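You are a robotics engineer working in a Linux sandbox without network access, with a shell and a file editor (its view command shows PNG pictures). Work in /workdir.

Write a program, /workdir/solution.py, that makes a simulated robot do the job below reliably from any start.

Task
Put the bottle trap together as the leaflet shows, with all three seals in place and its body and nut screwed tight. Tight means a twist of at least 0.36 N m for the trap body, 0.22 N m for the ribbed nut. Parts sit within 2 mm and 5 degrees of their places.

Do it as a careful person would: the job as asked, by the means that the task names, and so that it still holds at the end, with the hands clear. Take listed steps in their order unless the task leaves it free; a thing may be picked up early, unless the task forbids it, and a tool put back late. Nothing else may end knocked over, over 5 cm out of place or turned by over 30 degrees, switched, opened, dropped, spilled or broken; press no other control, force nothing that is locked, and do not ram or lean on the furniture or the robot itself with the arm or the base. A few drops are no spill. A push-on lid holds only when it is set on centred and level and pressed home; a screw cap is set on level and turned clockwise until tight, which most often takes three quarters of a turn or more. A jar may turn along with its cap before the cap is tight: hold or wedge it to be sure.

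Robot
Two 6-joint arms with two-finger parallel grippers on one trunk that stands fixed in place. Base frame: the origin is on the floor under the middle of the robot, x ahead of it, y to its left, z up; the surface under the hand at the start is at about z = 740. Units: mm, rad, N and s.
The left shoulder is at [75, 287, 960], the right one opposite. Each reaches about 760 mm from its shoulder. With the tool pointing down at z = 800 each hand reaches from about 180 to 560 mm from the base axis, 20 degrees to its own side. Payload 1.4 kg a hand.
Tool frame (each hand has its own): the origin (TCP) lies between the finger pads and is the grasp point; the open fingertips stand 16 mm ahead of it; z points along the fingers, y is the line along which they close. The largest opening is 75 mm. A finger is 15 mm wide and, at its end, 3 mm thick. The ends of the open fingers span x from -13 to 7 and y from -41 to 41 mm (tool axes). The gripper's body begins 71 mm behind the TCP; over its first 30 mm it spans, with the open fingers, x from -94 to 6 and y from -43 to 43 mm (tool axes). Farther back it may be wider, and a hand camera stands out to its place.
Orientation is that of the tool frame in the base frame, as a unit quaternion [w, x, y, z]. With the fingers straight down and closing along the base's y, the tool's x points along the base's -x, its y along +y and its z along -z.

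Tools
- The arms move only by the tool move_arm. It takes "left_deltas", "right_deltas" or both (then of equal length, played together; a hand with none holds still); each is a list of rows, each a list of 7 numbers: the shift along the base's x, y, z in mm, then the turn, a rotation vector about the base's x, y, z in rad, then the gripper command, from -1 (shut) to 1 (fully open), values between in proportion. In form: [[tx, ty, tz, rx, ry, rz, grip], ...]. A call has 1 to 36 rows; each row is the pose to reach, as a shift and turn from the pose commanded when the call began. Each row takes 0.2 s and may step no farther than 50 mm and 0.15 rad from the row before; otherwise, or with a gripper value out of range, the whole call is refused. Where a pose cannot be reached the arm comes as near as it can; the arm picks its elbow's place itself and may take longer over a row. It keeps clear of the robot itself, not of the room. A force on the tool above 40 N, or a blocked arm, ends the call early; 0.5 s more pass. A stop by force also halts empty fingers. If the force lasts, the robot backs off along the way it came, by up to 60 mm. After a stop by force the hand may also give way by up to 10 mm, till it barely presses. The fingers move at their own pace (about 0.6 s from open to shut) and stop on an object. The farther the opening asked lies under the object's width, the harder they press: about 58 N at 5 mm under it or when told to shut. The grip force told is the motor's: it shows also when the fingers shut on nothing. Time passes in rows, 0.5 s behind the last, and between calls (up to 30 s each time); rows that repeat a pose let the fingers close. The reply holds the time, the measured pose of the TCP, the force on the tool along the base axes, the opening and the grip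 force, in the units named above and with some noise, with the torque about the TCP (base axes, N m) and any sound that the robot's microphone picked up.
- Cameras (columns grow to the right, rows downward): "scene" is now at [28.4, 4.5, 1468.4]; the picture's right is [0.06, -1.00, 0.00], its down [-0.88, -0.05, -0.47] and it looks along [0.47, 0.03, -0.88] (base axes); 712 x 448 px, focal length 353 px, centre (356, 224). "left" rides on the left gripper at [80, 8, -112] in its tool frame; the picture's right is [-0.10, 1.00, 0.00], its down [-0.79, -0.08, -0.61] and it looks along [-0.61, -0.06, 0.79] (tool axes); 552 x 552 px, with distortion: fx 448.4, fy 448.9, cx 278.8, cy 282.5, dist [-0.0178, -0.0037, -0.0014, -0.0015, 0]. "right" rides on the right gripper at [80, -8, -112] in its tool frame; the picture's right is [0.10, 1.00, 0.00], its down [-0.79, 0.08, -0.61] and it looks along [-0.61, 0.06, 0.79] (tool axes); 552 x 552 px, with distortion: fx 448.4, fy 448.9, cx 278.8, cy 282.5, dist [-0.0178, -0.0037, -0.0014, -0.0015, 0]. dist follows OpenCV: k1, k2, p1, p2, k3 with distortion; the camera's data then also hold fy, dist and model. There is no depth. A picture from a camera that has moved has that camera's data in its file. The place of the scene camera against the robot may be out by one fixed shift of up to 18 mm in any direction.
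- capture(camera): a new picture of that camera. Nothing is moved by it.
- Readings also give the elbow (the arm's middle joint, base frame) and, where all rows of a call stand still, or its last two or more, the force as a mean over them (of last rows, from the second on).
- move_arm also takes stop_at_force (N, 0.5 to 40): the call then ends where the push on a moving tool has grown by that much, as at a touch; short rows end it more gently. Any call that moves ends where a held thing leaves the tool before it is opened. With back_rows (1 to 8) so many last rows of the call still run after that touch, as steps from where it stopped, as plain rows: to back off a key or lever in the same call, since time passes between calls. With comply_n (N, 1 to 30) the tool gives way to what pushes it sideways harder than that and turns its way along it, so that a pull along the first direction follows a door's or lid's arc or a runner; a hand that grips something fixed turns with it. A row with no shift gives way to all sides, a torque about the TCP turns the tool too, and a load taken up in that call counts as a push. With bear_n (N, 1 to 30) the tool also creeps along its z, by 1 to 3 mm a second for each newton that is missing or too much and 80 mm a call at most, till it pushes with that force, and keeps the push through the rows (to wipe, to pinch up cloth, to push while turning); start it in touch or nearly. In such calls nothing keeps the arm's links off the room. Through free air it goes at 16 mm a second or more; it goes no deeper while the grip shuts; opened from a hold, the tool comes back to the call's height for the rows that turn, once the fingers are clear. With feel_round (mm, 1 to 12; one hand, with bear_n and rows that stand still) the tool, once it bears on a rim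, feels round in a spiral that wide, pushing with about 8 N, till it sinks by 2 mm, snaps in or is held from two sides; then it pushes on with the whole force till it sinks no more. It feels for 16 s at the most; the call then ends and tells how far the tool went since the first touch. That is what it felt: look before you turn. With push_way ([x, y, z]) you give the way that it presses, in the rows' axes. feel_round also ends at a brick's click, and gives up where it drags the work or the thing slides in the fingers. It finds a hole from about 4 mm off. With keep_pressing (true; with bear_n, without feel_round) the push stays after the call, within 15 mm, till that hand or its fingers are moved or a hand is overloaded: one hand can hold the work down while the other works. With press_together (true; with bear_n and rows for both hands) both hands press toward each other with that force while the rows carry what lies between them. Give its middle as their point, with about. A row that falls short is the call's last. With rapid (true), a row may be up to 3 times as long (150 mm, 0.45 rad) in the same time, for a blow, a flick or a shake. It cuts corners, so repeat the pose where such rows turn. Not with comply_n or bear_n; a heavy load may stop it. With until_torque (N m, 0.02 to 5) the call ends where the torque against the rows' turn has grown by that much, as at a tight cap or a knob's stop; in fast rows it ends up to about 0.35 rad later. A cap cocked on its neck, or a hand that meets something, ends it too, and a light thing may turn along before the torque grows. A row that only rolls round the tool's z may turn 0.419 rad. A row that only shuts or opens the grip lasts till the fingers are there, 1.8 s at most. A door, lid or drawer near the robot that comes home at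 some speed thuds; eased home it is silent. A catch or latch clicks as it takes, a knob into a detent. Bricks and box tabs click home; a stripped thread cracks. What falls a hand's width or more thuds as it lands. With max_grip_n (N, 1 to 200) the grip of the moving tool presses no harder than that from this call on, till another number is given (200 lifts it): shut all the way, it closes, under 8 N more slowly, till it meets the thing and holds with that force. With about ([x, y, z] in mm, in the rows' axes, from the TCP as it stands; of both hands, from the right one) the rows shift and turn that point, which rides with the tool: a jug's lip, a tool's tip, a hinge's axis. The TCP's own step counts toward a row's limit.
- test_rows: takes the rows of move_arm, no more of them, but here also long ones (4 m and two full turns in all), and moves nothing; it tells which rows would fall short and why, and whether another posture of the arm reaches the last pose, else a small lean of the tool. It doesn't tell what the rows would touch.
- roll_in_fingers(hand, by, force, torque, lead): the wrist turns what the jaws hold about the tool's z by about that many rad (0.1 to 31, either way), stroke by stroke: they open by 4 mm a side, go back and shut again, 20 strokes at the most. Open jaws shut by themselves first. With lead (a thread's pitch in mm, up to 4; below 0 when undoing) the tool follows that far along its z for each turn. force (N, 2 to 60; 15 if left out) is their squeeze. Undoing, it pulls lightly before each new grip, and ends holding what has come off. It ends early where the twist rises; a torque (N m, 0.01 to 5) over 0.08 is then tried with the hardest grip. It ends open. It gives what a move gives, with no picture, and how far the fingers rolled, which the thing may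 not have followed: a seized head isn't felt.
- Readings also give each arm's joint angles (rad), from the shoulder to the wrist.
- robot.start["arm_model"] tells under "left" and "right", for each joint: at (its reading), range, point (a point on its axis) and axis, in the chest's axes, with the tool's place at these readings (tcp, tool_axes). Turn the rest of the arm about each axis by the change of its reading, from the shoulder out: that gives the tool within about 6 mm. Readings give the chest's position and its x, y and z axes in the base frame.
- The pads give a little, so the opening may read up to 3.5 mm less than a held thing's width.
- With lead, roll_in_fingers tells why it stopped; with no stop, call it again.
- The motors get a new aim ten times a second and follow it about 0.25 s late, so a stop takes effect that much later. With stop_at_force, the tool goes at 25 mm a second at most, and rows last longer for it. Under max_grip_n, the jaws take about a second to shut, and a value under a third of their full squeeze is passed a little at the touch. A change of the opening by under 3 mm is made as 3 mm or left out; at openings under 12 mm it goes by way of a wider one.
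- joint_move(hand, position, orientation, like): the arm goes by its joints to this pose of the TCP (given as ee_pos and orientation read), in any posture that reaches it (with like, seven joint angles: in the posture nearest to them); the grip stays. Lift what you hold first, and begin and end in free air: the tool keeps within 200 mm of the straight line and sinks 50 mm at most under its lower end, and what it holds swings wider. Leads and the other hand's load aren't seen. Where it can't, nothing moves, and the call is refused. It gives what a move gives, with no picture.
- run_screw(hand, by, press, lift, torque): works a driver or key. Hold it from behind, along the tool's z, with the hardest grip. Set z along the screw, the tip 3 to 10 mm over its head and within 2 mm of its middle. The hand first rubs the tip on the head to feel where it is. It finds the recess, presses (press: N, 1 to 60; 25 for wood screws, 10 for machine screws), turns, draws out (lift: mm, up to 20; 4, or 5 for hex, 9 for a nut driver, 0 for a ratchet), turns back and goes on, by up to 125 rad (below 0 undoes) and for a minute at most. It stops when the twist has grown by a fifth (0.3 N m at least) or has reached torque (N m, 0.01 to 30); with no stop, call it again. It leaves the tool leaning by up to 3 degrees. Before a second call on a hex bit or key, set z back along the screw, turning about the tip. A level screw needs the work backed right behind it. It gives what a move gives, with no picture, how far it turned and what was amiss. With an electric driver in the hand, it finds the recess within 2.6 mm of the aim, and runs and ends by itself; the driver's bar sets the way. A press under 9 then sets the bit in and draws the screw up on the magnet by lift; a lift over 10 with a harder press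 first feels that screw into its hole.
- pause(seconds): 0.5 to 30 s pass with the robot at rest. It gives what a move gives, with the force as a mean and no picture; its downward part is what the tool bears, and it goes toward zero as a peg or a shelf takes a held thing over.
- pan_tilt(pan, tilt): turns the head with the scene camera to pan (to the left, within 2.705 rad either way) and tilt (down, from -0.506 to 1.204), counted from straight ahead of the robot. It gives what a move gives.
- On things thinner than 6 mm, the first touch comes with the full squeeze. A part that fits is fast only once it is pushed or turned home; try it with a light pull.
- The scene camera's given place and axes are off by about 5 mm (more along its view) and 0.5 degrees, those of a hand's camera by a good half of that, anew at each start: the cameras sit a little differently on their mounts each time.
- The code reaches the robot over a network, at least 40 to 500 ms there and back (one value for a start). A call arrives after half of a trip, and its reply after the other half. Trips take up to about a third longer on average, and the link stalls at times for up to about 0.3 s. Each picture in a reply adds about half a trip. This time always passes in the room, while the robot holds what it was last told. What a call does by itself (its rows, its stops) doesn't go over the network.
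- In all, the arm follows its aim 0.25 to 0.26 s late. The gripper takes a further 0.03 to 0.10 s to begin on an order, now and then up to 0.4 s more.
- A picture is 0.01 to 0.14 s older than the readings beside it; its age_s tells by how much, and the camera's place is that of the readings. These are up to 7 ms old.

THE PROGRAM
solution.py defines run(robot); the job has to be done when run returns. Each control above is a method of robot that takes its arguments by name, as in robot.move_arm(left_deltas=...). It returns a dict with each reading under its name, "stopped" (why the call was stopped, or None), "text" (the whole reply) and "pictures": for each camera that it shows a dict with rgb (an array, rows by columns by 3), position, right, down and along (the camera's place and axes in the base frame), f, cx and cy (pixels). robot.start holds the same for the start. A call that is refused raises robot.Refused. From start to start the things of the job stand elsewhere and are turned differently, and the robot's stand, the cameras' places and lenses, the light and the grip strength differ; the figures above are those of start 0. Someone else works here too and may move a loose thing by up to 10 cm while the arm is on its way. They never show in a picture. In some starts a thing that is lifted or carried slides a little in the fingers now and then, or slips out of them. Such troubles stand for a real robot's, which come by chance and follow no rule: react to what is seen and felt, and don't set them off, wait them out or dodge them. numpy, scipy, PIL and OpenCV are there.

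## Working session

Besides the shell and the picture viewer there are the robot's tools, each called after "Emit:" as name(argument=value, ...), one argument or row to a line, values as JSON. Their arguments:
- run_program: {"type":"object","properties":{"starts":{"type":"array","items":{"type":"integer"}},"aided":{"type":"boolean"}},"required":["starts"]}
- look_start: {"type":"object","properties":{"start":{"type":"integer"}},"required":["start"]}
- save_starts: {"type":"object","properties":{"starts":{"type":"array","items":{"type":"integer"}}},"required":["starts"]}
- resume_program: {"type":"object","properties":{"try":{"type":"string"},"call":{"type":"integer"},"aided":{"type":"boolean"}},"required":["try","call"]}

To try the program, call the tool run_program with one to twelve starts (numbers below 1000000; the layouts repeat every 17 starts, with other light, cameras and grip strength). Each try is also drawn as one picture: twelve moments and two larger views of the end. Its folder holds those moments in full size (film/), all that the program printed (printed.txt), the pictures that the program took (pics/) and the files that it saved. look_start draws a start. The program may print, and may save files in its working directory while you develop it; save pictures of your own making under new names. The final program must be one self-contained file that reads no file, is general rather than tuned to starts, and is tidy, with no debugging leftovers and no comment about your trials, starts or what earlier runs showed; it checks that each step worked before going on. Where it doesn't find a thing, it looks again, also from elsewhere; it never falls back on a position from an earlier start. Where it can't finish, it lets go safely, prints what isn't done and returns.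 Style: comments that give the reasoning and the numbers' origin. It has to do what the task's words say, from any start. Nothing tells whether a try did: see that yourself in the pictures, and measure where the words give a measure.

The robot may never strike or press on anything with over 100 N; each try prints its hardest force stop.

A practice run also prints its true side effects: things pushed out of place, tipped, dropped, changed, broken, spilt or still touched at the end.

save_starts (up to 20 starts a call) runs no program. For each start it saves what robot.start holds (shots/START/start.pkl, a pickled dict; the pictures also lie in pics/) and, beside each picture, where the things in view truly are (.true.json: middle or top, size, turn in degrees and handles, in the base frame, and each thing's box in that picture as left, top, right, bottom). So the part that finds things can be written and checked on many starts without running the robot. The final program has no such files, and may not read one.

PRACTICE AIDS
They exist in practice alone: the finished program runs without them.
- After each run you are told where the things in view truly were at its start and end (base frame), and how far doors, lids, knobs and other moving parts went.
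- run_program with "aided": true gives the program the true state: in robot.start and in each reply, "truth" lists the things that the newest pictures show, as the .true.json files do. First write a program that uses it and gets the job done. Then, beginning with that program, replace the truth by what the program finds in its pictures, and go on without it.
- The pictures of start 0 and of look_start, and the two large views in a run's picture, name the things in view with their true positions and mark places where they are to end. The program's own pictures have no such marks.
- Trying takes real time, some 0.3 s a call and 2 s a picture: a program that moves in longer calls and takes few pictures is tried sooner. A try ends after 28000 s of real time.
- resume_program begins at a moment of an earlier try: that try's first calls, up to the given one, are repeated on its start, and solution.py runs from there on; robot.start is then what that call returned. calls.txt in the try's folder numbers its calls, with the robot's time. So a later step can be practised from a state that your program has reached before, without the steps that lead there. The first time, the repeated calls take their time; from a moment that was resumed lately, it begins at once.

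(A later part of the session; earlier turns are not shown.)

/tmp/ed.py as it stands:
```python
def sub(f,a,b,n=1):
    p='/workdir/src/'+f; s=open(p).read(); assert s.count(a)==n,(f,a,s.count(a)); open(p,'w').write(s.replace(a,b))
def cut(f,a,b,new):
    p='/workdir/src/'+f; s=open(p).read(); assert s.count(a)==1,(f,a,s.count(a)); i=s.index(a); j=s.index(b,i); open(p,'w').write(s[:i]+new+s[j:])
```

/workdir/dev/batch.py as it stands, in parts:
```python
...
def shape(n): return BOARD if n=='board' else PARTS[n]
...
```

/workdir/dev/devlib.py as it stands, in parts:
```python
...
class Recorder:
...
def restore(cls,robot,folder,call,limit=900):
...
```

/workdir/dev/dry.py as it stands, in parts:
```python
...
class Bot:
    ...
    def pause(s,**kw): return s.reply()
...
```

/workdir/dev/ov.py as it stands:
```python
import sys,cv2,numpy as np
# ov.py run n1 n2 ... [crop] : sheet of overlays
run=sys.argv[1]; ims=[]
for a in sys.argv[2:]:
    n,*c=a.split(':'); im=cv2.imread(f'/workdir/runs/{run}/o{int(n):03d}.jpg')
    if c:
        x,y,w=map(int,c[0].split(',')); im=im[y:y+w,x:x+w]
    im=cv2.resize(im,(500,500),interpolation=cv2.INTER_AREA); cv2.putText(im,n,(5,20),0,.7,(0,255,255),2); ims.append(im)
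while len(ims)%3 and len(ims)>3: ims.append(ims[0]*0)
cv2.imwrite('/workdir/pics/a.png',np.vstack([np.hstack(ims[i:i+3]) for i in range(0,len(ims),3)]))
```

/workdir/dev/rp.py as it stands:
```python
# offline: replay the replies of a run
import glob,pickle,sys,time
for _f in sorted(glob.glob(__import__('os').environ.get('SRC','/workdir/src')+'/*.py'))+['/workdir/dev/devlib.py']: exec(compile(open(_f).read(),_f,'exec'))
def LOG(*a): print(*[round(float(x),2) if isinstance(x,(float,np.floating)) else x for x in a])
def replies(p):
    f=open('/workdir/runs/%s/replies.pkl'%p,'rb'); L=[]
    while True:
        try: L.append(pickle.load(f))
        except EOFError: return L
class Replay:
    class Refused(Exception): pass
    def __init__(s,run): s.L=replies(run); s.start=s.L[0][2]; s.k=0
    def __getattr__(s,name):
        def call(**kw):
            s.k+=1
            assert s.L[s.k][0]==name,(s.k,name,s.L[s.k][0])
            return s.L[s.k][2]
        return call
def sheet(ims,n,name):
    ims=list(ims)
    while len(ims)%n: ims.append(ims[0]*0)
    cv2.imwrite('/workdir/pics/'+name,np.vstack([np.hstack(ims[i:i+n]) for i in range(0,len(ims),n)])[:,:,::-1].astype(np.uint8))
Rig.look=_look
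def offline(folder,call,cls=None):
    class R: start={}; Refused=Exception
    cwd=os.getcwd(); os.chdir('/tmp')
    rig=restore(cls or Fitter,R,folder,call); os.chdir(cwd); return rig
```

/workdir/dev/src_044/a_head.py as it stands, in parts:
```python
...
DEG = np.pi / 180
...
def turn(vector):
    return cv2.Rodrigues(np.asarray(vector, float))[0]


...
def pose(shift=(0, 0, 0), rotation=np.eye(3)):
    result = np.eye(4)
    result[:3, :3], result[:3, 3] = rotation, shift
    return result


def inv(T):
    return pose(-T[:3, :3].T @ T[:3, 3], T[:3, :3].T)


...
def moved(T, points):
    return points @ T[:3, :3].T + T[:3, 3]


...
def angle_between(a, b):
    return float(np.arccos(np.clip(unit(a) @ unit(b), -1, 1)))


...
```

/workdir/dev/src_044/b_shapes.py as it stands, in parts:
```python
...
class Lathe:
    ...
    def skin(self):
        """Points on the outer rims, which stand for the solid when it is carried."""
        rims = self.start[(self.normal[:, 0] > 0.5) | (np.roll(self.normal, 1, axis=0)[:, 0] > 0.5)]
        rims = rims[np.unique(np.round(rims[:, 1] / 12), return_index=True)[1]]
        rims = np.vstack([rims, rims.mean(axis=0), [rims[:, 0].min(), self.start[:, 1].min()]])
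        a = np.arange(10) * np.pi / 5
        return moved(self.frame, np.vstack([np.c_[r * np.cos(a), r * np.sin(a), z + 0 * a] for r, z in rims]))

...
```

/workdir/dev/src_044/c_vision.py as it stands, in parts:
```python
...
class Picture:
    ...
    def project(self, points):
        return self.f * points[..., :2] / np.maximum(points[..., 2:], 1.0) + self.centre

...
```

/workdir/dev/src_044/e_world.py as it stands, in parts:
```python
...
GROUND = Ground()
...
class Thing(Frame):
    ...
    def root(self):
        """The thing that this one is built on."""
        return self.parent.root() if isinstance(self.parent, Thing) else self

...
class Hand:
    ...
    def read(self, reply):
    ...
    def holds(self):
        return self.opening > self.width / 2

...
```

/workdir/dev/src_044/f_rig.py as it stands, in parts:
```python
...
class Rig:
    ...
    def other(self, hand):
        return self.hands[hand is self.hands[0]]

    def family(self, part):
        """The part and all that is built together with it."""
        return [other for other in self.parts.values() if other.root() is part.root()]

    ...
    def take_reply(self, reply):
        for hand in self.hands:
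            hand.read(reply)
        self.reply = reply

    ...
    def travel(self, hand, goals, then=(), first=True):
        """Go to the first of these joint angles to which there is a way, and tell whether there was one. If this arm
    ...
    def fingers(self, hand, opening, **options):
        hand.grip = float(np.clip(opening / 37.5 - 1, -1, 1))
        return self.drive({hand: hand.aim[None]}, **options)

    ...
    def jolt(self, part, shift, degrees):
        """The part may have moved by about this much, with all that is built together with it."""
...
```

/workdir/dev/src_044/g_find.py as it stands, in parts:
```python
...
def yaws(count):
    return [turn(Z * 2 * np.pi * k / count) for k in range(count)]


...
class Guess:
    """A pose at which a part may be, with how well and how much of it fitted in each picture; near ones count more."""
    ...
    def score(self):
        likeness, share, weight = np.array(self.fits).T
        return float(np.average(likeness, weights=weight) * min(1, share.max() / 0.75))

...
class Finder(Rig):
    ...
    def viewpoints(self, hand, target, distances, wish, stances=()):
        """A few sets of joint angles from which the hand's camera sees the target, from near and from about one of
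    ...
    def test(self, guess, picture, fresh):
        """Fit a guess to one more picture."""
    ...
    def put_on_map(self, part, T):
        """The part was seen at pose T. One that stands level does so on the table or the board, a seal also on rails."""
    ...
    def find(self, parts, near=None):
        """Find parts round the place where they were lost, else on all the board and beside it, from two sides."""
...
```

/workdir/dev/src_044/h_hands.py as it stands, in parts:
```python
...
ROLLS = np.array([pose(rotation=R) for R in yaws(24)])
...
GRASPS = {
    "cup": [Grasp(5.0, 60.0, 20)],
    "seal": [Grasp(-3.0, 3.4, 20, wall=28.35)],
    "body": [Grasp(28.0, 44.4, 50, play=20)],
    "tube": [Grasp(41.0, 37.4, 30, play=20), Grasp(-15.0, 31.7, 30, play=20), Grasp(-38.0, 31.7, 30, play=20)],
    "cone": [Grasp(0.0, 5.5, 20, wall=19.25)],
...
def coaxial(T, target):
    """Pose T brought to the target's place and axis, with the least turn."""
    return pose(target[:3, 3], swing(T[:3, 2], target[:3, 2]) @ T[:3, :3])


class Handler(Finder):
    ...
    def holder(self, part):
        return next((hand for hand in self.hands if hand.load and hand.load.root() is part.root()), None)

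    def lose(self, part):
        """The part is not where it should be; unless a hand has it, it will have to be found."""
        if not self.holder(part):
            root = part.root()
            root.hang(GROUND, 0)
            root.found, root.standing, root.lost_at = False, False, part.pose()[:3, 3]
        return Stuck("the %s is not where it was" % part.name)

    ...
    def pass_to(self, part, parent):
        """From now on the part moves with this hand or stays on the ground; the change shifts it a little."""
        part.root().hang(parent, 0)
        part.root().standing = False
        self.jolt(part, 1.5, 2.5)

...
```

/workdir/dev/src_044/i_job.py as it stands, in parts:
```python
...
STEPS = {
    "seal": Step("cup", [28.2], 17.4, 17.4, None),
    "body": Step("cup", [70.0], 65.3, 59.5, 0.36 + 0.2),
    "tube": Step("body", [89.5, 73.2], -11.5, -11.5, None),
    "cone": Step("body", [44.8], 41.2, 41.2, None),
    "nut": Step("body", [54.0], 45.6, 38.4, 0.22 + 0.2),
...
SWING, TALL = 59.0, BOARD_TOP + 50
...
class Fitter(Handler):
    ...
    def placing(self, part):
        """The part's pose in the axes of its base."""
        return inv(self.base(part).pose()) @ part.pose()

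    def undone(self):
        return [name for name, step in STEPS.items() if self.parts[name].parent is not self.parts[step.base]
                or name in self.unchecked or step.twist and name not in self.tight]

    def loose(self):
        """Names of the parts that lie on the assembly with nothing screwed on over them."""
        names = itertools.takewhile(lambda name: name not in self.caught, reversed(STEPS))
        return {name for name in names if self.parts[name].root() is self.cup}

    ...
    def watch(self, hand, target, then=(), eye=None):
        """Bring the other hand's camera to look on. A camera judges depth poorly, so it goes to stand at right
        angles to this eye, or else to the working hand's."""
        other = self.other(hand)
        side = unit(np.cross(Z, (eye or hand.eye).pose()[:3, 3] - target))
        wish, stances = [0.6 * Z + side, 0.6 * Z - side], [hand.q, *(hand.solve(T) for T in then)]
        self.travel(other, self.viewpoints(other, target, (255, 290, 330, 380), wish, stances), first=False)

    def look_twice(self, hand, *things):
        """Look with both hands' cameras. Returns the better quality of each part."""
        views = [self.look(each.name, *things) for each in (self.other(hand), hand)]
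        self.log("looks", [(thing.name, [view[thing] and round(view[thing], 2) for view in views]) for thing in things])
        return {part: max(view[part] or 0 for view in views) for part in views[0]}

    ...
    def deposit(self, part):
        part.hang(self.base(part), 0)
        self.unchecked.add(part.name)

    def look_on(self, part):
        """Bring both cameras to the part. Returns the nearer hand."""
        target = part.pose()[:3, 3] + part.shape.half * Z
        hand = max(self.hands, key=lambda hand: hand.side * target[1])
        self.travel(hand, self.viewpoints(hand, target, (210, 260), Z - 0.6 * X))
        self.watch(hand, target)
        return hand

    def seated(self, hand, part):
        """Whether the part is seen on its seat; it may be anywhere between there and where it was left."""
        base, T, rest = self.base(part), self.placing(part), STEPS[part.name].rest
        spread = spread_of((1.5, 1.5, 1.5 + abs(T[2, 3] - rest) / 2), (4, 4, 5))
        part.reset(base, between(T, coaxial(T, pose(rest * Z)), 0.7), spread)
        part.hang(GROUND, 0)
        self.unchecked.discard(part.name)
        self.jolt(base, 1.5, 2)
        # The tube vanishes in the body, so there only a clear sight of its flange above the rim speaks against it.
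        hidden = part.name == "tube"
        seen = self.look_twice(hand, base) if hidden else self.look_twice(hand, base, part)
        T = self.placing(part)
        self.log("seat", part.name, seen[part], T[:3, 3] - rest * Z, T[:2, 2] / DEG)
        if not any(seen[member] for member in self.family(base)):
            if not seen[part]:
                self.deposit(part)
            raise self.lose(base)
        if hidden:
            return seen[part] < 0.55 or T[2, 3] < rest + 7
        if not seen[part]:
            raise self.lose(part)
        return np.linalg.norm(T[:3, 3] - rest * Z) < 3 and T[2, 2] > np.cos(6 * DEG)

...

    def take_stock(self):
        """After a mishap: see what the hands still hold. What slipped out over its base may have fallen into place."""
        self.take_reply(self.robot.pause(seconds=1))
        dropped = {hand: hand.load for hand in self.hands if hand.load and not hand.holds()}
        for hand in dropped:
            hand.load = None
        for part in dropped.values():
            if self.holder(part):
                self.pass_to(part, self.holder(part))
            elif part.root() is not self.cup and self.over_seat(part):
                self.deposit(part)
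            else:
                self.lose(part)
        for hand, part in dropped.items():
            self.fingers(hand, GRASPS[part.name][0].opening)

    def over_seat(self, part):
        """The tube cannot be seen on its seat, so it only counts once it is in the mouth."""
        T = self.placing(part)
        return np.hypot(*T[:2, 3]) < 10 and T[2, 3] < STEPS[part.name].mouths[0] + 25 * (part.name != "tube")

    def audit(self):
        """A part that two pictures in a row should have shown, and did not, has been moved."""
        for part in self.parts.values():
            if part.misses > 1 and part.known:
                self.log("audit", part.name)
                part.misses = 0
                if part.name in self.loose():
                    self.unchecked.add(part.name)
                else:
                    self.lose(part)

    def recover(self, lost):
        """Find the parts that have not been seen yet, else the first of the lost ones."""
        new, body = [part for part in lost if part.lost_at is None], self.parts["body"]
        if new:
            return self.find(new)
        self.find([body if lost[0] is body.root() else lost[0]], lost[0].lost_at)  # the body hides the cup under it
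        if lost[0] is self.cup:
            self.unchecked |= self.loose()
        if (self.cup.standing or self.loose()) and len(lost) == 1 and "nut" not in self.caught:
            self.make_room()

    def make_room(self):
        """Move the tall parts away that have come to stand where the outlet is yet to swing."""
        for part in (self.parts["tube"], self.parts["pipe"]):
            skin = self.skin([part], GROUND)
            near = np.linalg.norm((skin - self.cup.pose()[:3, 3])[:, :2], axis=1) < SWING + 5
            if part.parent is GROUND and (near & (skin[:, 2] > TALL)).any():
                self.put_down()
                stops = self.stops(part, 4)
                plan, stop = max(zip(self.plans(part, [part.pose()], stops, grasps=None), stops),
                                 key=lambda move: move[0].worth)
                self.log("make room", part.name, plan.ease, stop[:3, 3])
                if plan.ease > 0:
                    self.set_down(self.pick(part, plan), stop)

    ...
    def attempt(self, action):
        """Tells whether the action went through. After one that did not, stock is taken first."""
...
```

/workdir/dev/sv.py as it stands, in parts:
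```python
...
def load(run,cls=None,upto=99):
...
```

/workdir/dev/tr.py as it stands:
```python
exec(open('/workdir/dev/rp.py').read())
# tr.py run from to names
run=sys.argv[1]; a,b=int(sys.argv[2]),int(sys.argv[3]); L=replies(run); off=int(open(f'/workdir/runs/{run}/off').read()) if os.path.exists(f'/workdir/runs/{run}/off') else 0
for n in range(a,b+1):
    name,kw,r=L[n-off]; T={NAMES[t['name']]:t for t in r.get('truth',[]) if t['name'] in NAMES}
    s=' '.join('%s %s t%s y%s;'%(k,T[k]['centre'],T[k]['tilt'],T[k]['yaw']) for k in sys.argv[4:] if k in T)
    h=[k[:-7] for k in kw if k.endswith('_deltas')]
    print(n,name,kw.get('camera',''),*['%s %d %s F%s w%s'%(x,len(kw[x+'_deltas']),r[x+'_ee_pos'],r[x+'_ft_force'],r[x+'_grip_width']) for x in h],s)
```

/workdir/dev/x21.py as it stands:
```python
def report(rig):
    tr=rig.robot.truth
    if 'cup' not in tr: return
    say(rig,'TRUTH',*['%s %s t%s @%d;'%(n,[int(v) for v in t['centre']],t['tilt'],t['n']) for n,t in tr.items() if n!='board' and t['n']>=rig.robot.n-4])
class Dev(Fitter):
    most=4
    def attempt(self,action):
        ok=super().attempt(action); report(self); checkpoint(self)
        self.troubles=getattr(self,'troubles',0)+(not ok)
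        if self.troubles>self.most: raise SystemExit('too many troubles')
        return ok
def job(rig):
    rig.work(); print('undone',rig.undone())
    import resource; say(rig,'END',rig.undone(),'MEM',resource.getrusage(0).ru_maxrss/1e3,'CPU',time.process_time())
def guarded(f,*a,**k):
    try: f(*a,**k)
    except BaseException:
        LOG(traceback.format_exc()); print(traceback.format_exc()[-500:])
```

```bash
cd /workdir; grep -v CHECKP runs/044_start125/log.txt | sed -n '/^\[31[0-9] /,/^\[34[0-9] /p' | cut -c1-330 | sed -E 's/cup \[.*washer/…washer/' | head -30; python dev/tr.py 044_start125 318 336 nut | cut -c1-150
```

```text
[310 645/1166] looks [('body', [0.75, 0.68]), ('cone', [0.91, 0.78])]
[310 645/1166] end cone 1.12 0.28
[310 645/1166] align cone [ 0.4  1.  48.4] [0.4 1. ] [-0.6 -0.2]
[313 648/1172] looks [('body', [0.76, 0.71]), ('cone', [0.91, 0.79])]
[313 648/1172] end cone 0.35 0.27
[313 648/1172] align cone [-0.3 -0.2 48.1] [-0.3 -0.2] [-0.2 -0.2]
[314 652/1175] lower cone 42.02 [-0.2 -0.5 42.6] [-0.2  0.4  0.8]
[318 656/1182] clings cone 0.07
[320 656/1186] looks [('body', [0.75, 0.68]), ('cone', [0.92, 0.96])]
[320 656/1186] seat cone 0.96 [-0.5 -0.7 -0.5] [ 0.3 -0.4]
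[320 656/1186] TRUTH …washer [390, -224, 761] t0 @320; body [482, 158, 836] t0 @320; nut [592, 1, 758] t19 @320;
[320 656/1186] plan nut 1.0 left tilt 60.0
[323 665/1192] close in nut 0.57
[325 668/1195] wide nut 0.73 0.82 [ 0.6  0.6 -0.   0.3 -0.1  1. ]
[325 668/1196] close in nut 0.82
[328 676/1201] clasp nut 0.0 0.0
[330 679/1205] TROUBLE Stuck('the nut is not where it was') False
[330 679/1205] TRUTH …washer [390, -224, 761] t0 @330; body [482, 158, 836] t0 @330; nut [620, 2, 749] t0 @330;
[334 689/1214] snapshot [-1.8 91.7 15.1] 370 32 right
[336 692/1217] snapshot [-42.7 172.2  -4.9] 260 11 right
[336 692/1218] found nut 0.7 [-43.  171.7  -3.6] [-0.2 -0.  10. ] [(0.36, 'nut')]
[336 692/1218] TRUTH …washer [390, -224, 761] t0 @336; body [482, 158, 836] t0 @336; nut [620, 2, 749] t0 @336;
[336 692/1219] relay nut 0.27 0.27 left [437.2 -84.8 759.1] [0. 0. 1.]
[336 692/1219] plan nut 0.27 left tilt 45.0
[339 702/1228] close in nut 0.6
[341 705/1231] close in nut 0.52
318 capture left nut [592.0, 1.0, 758.0] t19 y-165.0;
319 capture right nut [592.0, 1.0, 758.0] t19 y-165.0;
320 capture left nut [592.0, 1.0, 758.0] t19 y-165.0;
321 move_arm  right 13 [251.5, -295.4, 990.1] F[1.3, 0.7, 1.5] w52.2 nut [592.0, 1.0, 758.0] t19 y-165.0;
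322 move_arm  left 9 [557.0, -3.1, 814.4] F[-5.6, 5.3, 1.6] w66.7 nut [592.0, 1.0, 758.0] t19 y-165.0;
323 capture left nut [592.0, 1.0, 758.0] t19 y-165.0;
324 move_arm  left 5 [571.1, -5.6, 793.4] F[-6.7, 4.7, 1.6] w66.7 nut [592.0, 1.0, 758.0] t19 y-165.0;
325 capture left nut [592.0, 1.0, 758.0] t19 y-165.0;
326 move_arm  left 4 [574.7, -2.5, 783.4] F[4.5, -2.0, 0.6] w66.7 nut [592.0, 1.0, 758.0] t19 y-165.0;
327 move_arm  left 4 [574.9, -0.1, 781.3] F[-8.9, 5.8, 1.8] w66.7 nut [592.0, 1.0, 758.0] t19 y-165.0;
328 move_arm  left 1 [575.4, 0.2, 780.2] F[-0.3, -0.7, -0.3] w0.0 nut [620.0, 2.0, 749.0] t0 y-179.0;
329 move_arm  left 1 [575.4, 0.0, 780.2] F[0.1, 0.5, -0.9] w66.5 nut [620.0, 2.0, 749.0] t0 y-179.0;
330 move_arm  left 7 [541.8, 2.8, 813.5] F[6.1, -5.1, -2.2] w66.5 nut [620.0, 2.0, 749.0] t0 y-179.0;
331 pause  nut [620.0, 2.0, 749.0] t0 y-179.0;
332 move_arm  left 17 [246.6, 364.1, 990.4] F[-2.5, -1.5, -1.9] w66.5 nut [620.0, 2.0, 749.0] t0 y-179.0;
333 move_arm  right 11 [454.1, -67.3, 979.2] F[-3.8, -2.2, -0.9] w52.2 nut [620.0, 2.0, 749.0] t0 y-179.0;
334 capture right nut [620.0, 2.0, 749.0] t0 y-179.0;
335 move_arm  right 7 [557.6, -24.4, 849.2] F[-4.2, -2.7, 1.2] w52.2 nut [620.0, 2.0, 749.0] t0 y-179.0;
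336 capture right nut [620.0, 2.0, 749.0] t0 y-179.0;
```

```bash
cd /workdir; python dev/ov.py 044_start125 323 325
```

```text
(no output)
```

View /workdir/pics/a.png

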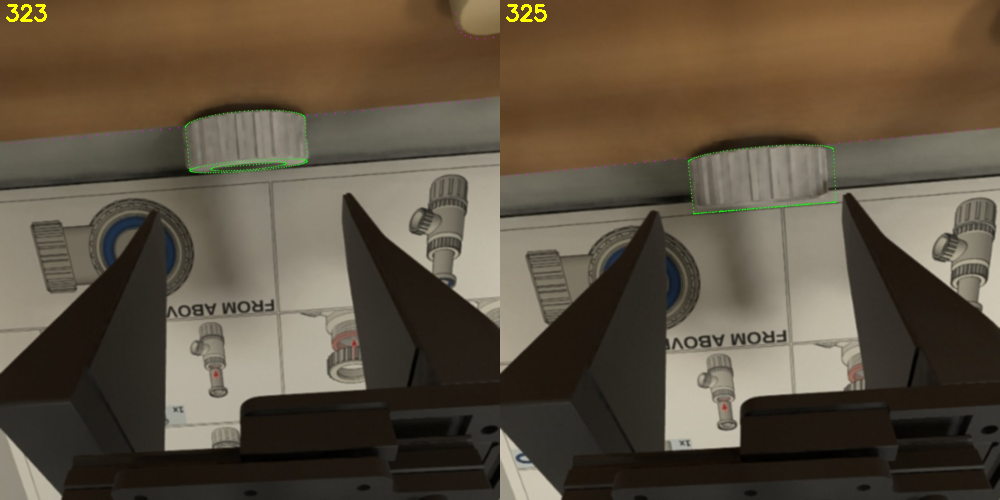

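```bash
cd /workdir; cat /tmp/ed.py; sed -n 1,60p src/c_vision.py
```

```text
def sub(f,a,b,n=1):
    p='/workdir/src/'+f; s=open(p).read(); assert s.count(a)==n,(f,a,s.count(a)); open(p,'w').write(s.replace(a,b))
def cut(f,a,b,new):
    p='/workdir/src/'+f; s=open(p).read(); assert s.count(a)==1,(f,a,s.count(a)); i=s.index(a); j=s.index(b,i); open(p,'w').write(s[:i]+new+s[j:])
# ---------------------------------------------------------------------------------------------------------------
# Fitting a shape's edges to a picture.

class Picture:
    """A picture without lens distortion, with the layers in which each paint stands out."""
    BINS = 8  # edge directions per half turn

    def __init__(self, data):
        self.f, self.centre = data["f"], np.array([data["cx"], data["cy"]]) - 0.5
        rgb = data["rgb"].astype(np.float32)
        if "dist" in data:
            given = np.array([[self.f, 0, self.centre[0]], [0, data["fy"], self.centre[1]], [0, 0, 1]])
            ideal = np.array([[self.f, 0, self.centre[0]], [0, self.f, self.centre[1]], [0, 0, 1]])
            maps = cv2.initUndistortRectifyMap(given, np.array(data["dist"]), None, ideal, rgb.shape[1::-1],
                                               cv2.CV_32FC1)
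            rgb = cv2.remap(rgb, *maps, cv2.INTER_CUBIC, borderMode=cv2.BORDER_REPLICATE)
        self.rgb = np.maximum(cv2.GaussianBlur(rgb, (0, 0), 0.7), 0)
        self.size = np.array(rgb.shape[1::-1])
        self.free = np.zeros(rgb.shape[:2], np.uint8)
        self.free[6:-6, 6:-6] = 1
        self.slopes, self.maps, self.small = {}, {}, None

    def coarse(self):
        """A copy at half size, in which edges are found from farther off."""
        if self.small is None:
            self.small = copy.copy(self)
            self.small.f, self.small.centre, self.small.size = self.f / 2, self.centre / 2 - 0.25, self.size // 2
            self.small.rgb = cv2.resize(self.rgb, tuple(self.small.size), interpolation=cv2.INTER_AREA)
            self.small.free, self.small.slopes, self.small.maps = self.free[::2, ::2], {}, {}
        return self.small

    def project(self, points):
        return self.f * points[..., :2] / np.maximum(points[..., 2:], 1.0) + self.centre

    def cover(self, points, margin):
        """Leave out what the hull of these points (camera axes) hides, and a margin in pixels round it."""
        points = points[points[:, 2] > 5]
        if len(points) > 2:
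            hull = cv2.convexHull(np.clip(self.project(points), -9000, 9000).round().astype(np.int32))
            cv2.fillConvexPoly(self.free, hull, 0)
            cv2.polylines(self.free, [hull], True, 0, 2 * margin)

    def shows(self, pixels):
        u, v = np.moveaxis(np.clip(pixels.round(), 0, self.size - 1).astype(int), -1, 0)
        return self.free[v, u] > 0

    def slope(self, paint):
        """The gradient that points into a thing of this paint, relative to the brightness there, and the size
        at which it counts half: three times the picture's grain, and no less than a step of about 4 %."""
        if paint not in self.slopes:
            r, g, b = np.moveaxis(self.rgb, -1, 0)
            grey = (r + 2 * g + b) / 4
            level = cv2.GaussianBlur(grey, (0, 0), 2.0) + 25
            layers = {"plain": [grey, r - b], "black": [-r], "light": [g], "red": [r - 1.5 * g], "blue": [b - r],
                      "wood": [np.log((r + 8) / (b + 8)) * 100]}[paint]
            slopes = [np.dstack([cv2.Sobel(layer, cv2.CV_32F, 1 - k, k) / 8 for k in (0, 1)]) for layer in layers]
            slope = slopes[0]
            if len(slopes) > 1:  # add a change of colour to one of brightness, whichever way they point
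                slope = slope + slopes[1] * np.sign(np.sum(slope * slopes[1], axis=2, keepdims=True)) * 0.7
            slope = slope / (100 if paint == "wood" else level[..., None])
```

```bash
cd /workdir; python dev/ov.py 041_start109 267:300,100,500 266:300,100,500; grep -E "^\[26[0-9] " runs/041_start109/log.txt | cut -c1-200
```

```text
[260 483/728] looks [('body', [0.72, 0.65]), ('tube', [0.64, 0.6])]
[260 483/728] end tube 0.13 0.4
[260 483/728] align tube [ 0.1 -0.  78.2] [0.  0.1] [ 0.1 -0.2]
[261 486/730] lower tube 65.2 [ 0.   0.  65.7] [0.2 0.5 0.2]
[262 489/733] lower tube 1.31 [-0.1  0.6  1.6] [-0.1 -0.5 -0.1]
[267 494/740] looks [('body', [0.74, 0.61])]
[267 494/740] seat tube 0.51 [ 0.4  0.7 10.6] [-6.9  4.8]
[267 494/740] TRUTH cup [326, 7, 777] t0 @267; seal [326, 6, 794] t0 @267; tube [326, 7, 825] t0 @267; cone [342, -145, 763] t0 @267; pipe [432, -73, 791] t0 @267; washer [339, -235, 761] t0 @267; bod
[267 494/740] CHECKPOINT
[267 494/741] plan cone 1.0 right tilt 0.0
[269 498/744] close in cone 0.93
```

View /workdir/pics/a.png

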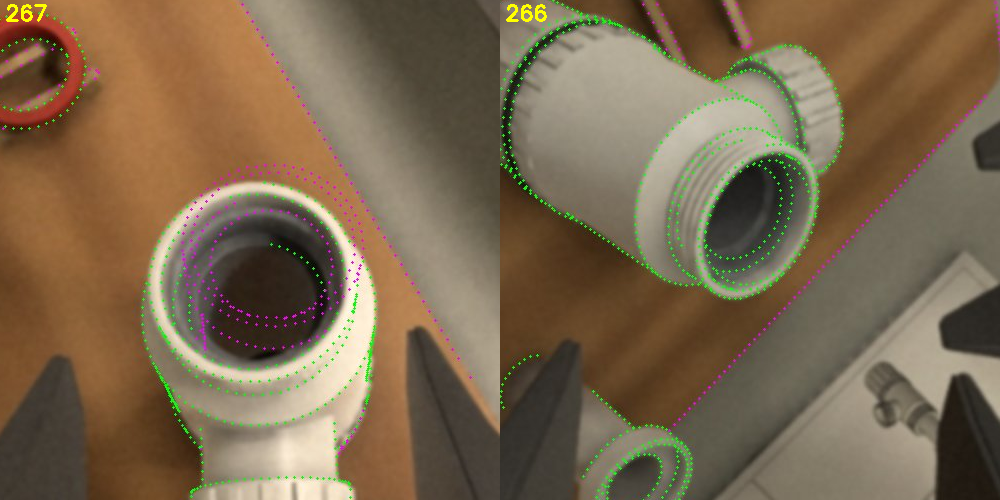

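```bash
cd /workdir; python - <<'EOF'
exec(open('/tmp/ed.py').read())
cut('i_job.py','''    def look_on(self, part):''','''    def seated(self''','''    def look_on(self, part, distance=210):
        """Bring both cameras to the part. Returns the nearer hand, which looks at it from 40 degrees off its axis."""
        target = part.pose()[:3, 3] + part.shape.half * Z
        hand = max(self.hands, key=lambda hand: hand.side * target[1])
        self.travel(hand, self.viewpoints(hand, target, (distance, distance + 50), Z - 0.8 * X))
        self.watch(hand, target)
        return hand

''')
sub('i_job.py','return seen[part] < 0.55 or T[2, 3] < rest + 7','return seen[part] < 0.55 or T[2, 3] < rest + 13')
cut('i_job.py','''    def take_stock(self):''','''    def audit(self''','''    def take_stock(self):
        """After a mishap: see what the hands still hold."""
        self.take_reply(self.robot.pause(seconds=1))
        dropped = {hand: hand.load for hand in self.hands if hand.load and not hand.holds()}
        for hand in dropped:
            hand.load = None
        for part in dropped.values():
            if self.holder(part):
                self.pass_to(part, self.holder(part))
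            else:
                self.lose(part)
        for hand, part in dropped.items():
            self.fingers(hand, GRASPS[part.name][0].opening)

    def find_on_base(self, part):
        """A part that fell on its base may be on its seat, or lean in the mouth with its end some 8 mm under the rim."""
        base, step, half = self.base(part), STEPS[part.name], part.shape.half
        hand, pictures = self.look_on(base, 300), []
        self.jolt(base, 4, 0)
        if not any(map(self.look_twice(hand, base).get, self.family(base))):
            raise self.lose(base)
        for each in (hand, self.other(hand)):
            pictures.append(self.picture(each.name))
            pictures[-1].view = inv(each.eye.pose()) @ self.board.pose()
        leans = [np.eye(3)] + [R @ turn(X * tilt * DEG) for tilt in (12, 24, 36, 48) for R in yaws(12)]
        poses = [pose(step.rest * Z)] + [pose((step.mouths[0] - half) * Z, R) @ pose(max(half - 8, 0) * Z) for R in leans]
        guesses = [Guess(part, coaxial(part.pose(), base.pose() @ T)) for T in poses]
        for picture in pictures + pictures[:1]:
            for guess in guesses:
                self.test(guess, picture, True)
            guesses = sorted(guesses, key=Guess.score)[-8:]
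        self.log("on base", part.name, [round(g.score(), 2) for g in guesses], (inv(base.pose()) @ guesses[-1].pose)[:3, 3] - step.rest * Z, (inv(base.pose()) @ guesses[-1].pose)[:2, 2] / DEG, guesses[-1].fits[1:])
        if guesses[-1].score() > 0.47:
            self.put_on_map(part, guesses[-1].pose)
        elif part.name == "tube" and self.grey_inside(pictures[0]):
            self.put_on_map(part, base.pose() @ poses[0])
        if part.known and np.linalg.norm(self.placing(part)[:3, 3] - step.rest * Z) < 12:
            self.deposit(part)

    def grey_inside(self, picture):
        """Whether the tube is in the body. That makes the mouth some 8 % bluer than its rim; empty, it is 10 % redder."""
        body = self.parts["body"]
        view, circle = inv(picture.eye.pose()) @ body.pose(), ROLLS[:, :3, 0]
        tints = []
        for radii in ((4, 8, 11, 14), (21,)):
            u, v = picture.project(moved(view, np.vstack([r * circle + body.shape.half * Z for r in radii]))).astype(int).T
            red, _, blue = picture.rgb[v, u].mean(axis=0)
            tints.append(blue / red)
        self.log("tint", tints[0] / tints[1], angle_between(inv(view)[:3, 3] - 41 * Z, Z) / DEG)
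        return tints[0] > tints[1]

''')
sub('i_job.py','''        self.find([body if lost[0] is body.root() else lost[0]], lost[0].lost_at)  # the body hides the cup under it
''','''        part, cup = lost[0], self.cup.pose()
        if part.name in self.undone()[:1] and self.cup.known and self.cup.standing:
            if np.hypot(*(part.lost_at - cup[:3, 3])[:2]) < 80 and part.lost_at[2] > cup[2, 3]:
                self.find_on_base(part)
        if not part.known:
            self.find([body if part is body.root() else part], part.lost_at)  # the body hides the cup under it
''')
sub('i_job.py','''        if lost[0] is self.cup:
            self.unchecked |= self.loose()''','''        if part is self.cup:
            self.unchecked |= self.loose()''')
EOF
cat > dev/x33.py <<'EOF'
class Dropper(Dev):
    """lets parts fall now and then"""
    most=9; chance=0.035; left=3; rng=None
    def drive(self,aims,**o):
        if self.rng is None: self.rng=np.random.default_rng(int(abs(self.robot.start['left_ft_force'][0]*100+self.robot.start['left_ee_pos'][0]*1000)))
        held=[h for h in self.hands if h.load]
        if len(held)==1 and held[0] in aims and held[0].load.root().parent is held[0] and self.left and not o and len(aims[held[0]])>3 and held[0].holds():
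            h=held[0]
            if self.rng.random()<self.chance:
                self.left-=1; rows=aims[h]; k=int(self.rng.integers(3,len(rows)+1))
                self.robot.inject=(h.name,(h.width+14)/37.5-1)
                self.log('INJECT',h.load.name,k,len(rows),h.load.pose()[:3,3],h.load.pose()[:3,2])
                Dev.drive(self,{h:np.vstack([rows[:min(k,34)],rows[min(k,34)-1]])}); self.robot.inject=None
                return Dev.drive(self,{h:h.aim[None]})
        return Dev.drive(self,aims,**o)
class Injector(Recorder):
    inject=None
    def move_arm(s,**kw):
        if s.inject:
            for row in kw[s.inject[0]+'_deltas'][-3:]: row[6]=min(1,s.inject[1])
        try: return Recorder.__getattr__(s,'move_arm')(**kw)
        finally: s.inject=None
Recorder_=Recorder
def run(robot):
    pickle.dump(dict(robot.start),open('start.pkl','wb'))
    guarded(job,Dropper(Injector(robot,1100)))
EOF
cat > dev/x34.py <<'EOF'
def part(rig):
    rig.shaken=True
    while 'tube' in rig.undone(): rig.attempt(rig.advance)
def run(robot):
    guarded(part,restore(Dev,robot,'044_start105',251))
EOF
dev/mk.sh dev/x21.py dev/x34.py
```

```text
(no output)
```

Emit:
resume_program(
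  try="044_start105",
  call=251,
  aided=true,
)

```text
start 105: the program ran to its end; ended at 591 s after 64 calls; force stops 0; side effects: none; picture: runs/045_start105/film.png
truly, at the start (base frame, mm): trap cup middle [441.0, 15.0, 777.0], turned 102.0 degrees; cup seal middle [346.0, 175.0, 761.0], turned -90.0 degrees; dip tube middle [580.0, 266.0, 757.0], turned -88.0 degrees; cone washer middle [346.0, -45.0, 763.0], turned -90.0 degrees; inlet pipe middle [204.0, -35.0, 755.0], turned 90.0 degrees; flat washer middle [346.0, -135.0, 761.0], turned -90.0 degrees; trap body middle [544.0, 108.0, 773.0], turned -18.0 degrees; ribbed nut middle [529.0, 15.0, 759.0], turned 58.0 degrees; trap parts board middle [396.0, 60.0, 752.0], turned -90.0 degrees; trap leaflet middle [717.0, 108.0, 873.0], turned -94.0 degrees
truly, at the end (base frame, mm): trap cup middle [402.0, 80.0, 777.0], turned -70.0 degrees; cup seal middle [402.0, 80.0, 794.0], turned -151.0 degrees; dip tube middle [402.0, 80.0, 825.0], turned -135.0 degrees; cone washer middle [346.0, -45.0, 763.0], turned -90.0 degrees; inlet pipe middle [204.0, -35.0, 755.0], turned 90.0 degrees; flat washer middle [346.0, -135.0, 761.0], turned -90.0 degrees; trap body middle [415.0, 81.0, 836.0], turned 2.0 degrees; ribbed nut middle [529.0, 15.0, 759.0], turned 58.0 degrees; trap parts board middle [396.0, 60.0, 752.0], turned -90.0 degrees; trap leaflet middle [717.0, 108.0, 873.0], turned -94.0 degrees
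```

```bash
cd /workdir; cut -c1-260 runs/045_start105/log.txt | grep -v CHECKP | head -40
```

```text
[258 509/12] looks [('body', [0.57, 0.46])]
[260 509/19] on base tube [0.3, 0.31, 0.31, 0.74, 0.75, 0.75, 0.78, 0.79] [23.8  1.6 79.8] [38.   3.1] [(0.8238052284527773, 0.7409638554216867, np.float64(0.7902567996087593)), (0.7670989548792129, 0.5959595959595959, np.float64(0.8366996371653261)), (0.81039
[260 509/19] make room tube 1.0 [372.5 229.3 798.4]
[262 519/25] close in tube 0.67
[264 522/28] close in tube 0.67
[266 525/30] clasp tube 37.0 28.3
[268 527/34] held tube 0.73 [ 1.   0.7  2.9  0.5 -0.4 -0.2]
[268 527/34] carry tube 1.0
[276 537/47] set down tube 0.71 [ -1.5  -0.4  -0.1  -0.1   0.4 120.8]
[276 537/47] TRUTH cup [402, 80, 777] t0 @276; seal [403, 80, 794] t0 @276; tube [375, 239, 798] t0 @276; cone [346, -45, 763] t0 @276; pipe [204, -35, 755] t90 @276; washer [346, -135, 761] t0 @276; body [416, 81, 836] t0 @276; nut [529, 15, 759] t0 @276;
[276 537/47] plan tube 1.0 left tilt 15.0
[278 541/50] close in tube 0.77
[280 543/53] close in tube 0.77
[282 547/56] clasp tube 36.4 29.1
[284 548/59] held tube 0.67 [-1.1 -0.4  1.1 -0.   0.3  4.1]
[284 548/59] carry tube 1.0
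[289 559/76] looks [('body', [0.7, 0.64]), ('tube', [0.77, 0.63])]
[289 559/76] end tube 0.5 0.48
[289 559/76] align tube [  0.6   0.1 111.9] [0.3 0.4] [ 0.4 -0.4]
[292 562/82] looks [('body', [0.7, 0.6]), ('tube', [0.7, 0.64])]
[292 562/82] end tube 1.06 0.46
[292 562/82] align tube [-0.3  0.9 93.1] [-0.5  1. ] [ 0.2 -0.1]
[299 570/94] looks [('body', [0.7, 0.59]), ('tube', [0.7, 0.64])]
[299 570/94] end tube 0.36 0.46
[299 570/94] align tube [ 0.3 -0.3 92.4] [ 0.2 -0.3] [ 0. -0.]
[300 573/96] lower tube 81.5 [-0.2 -0.7 79.9] [ 2.3 -0.2  1.5]
[302 573/100] looks [('body', [0.7, 0.62]), ('tube', [0.75, 0.63])]
[302 573/100] end tube 0.15 0.45
[302 573/100] align tube [ 0.2 -0.2 79.9] [-0.1 -0.1] [ 0.3 -0.1]
[308 580/110] looks [('body', [0.71, 0.61]), ('tube', [0.71, 0.64])]
[308 580/110] end tube 0.12 0.45
[308 580/110] align tube [-0.2 -0.2 78.1] [-0.   0.1] [-0.2 -0.4]
[309 583/112] lower tube 65.2 [-0.7  0.1 65.6] [ 0.8 -0.6  1.6]
[310 586/118] lower tube 2.54 [-0.8  0.3  1.9] [-2.3  1.4 -0.8]
[315 590/125] looks [('body', [0.68, 0.66])]
[315 590/125] seat tube 0.59 [-2.1 -2.1  4.3] [-1.  -3.1]
[315 590/125] TRUTH cup [402, 80, 777] t0 @315; seal [402, 80, 794] t0 @315; tube [402, 80, 825] t0 @315; cone [346, -45, 763] t0 @315; pipe [204, -35, 755] t90 @315; washer [346, -135, 761] t0 @315; body [415, 81, 836] t0 @315; nut [529, 15, 759] t0 @315;
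```

```bash
cd /workdir; python - <<'EOF'
exec(open('/tmp/ed.py').read())
sub('i_job.py','''            if part.parent is GROUND and (near & (skin[:, 2] > TALL)).any():''','''            if part.name in self.undone()[1:] and (near & (skin[:, 2] > TALL)).any():''')
sub('i_job.py',''', guesses[-1].fits[1:])''',''')''')
EOF
grep -n "def make_room" -A16 src/i_job.py; dev/mk.sh dev/x21.py dev/x33.py; cp -r src dev/src_046
```

```text
585:    def make_room(self):
586-        """Move the tall parts away that have come to stand where the outlet is yet to swing."""
587-        for part in (self.parts["tube"], self.parts["pipe"]):
588-            skin = self.skin([part], GROUND)
589-            near = np.linalg.norm((skin - self.cup.pose()[:3, 3])[:, :2], axis=1) < SWING + 5
590-            if part.name in self.undone()[1:] and (near & (skin[:, 2] > TALL)).any():
591-                self.put_down()
592-                stops = self.stops(part, 4)
593-                plan, stop = max(zip(self.plans(part, [part.pose()], stops, grasps=None), stops),
594-                                 key=lambda move: move[0].worth)
595-                self.log("make room", part.name, plan.ease, stop[:3, 3])
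596-                if plan.ease > 0:
597-                    self.set_down(self.pick(part, plan), stop)
598-
599-    def advance(self):
600-        """Do the first thing that is still to do."""
601-        self.audit()
```

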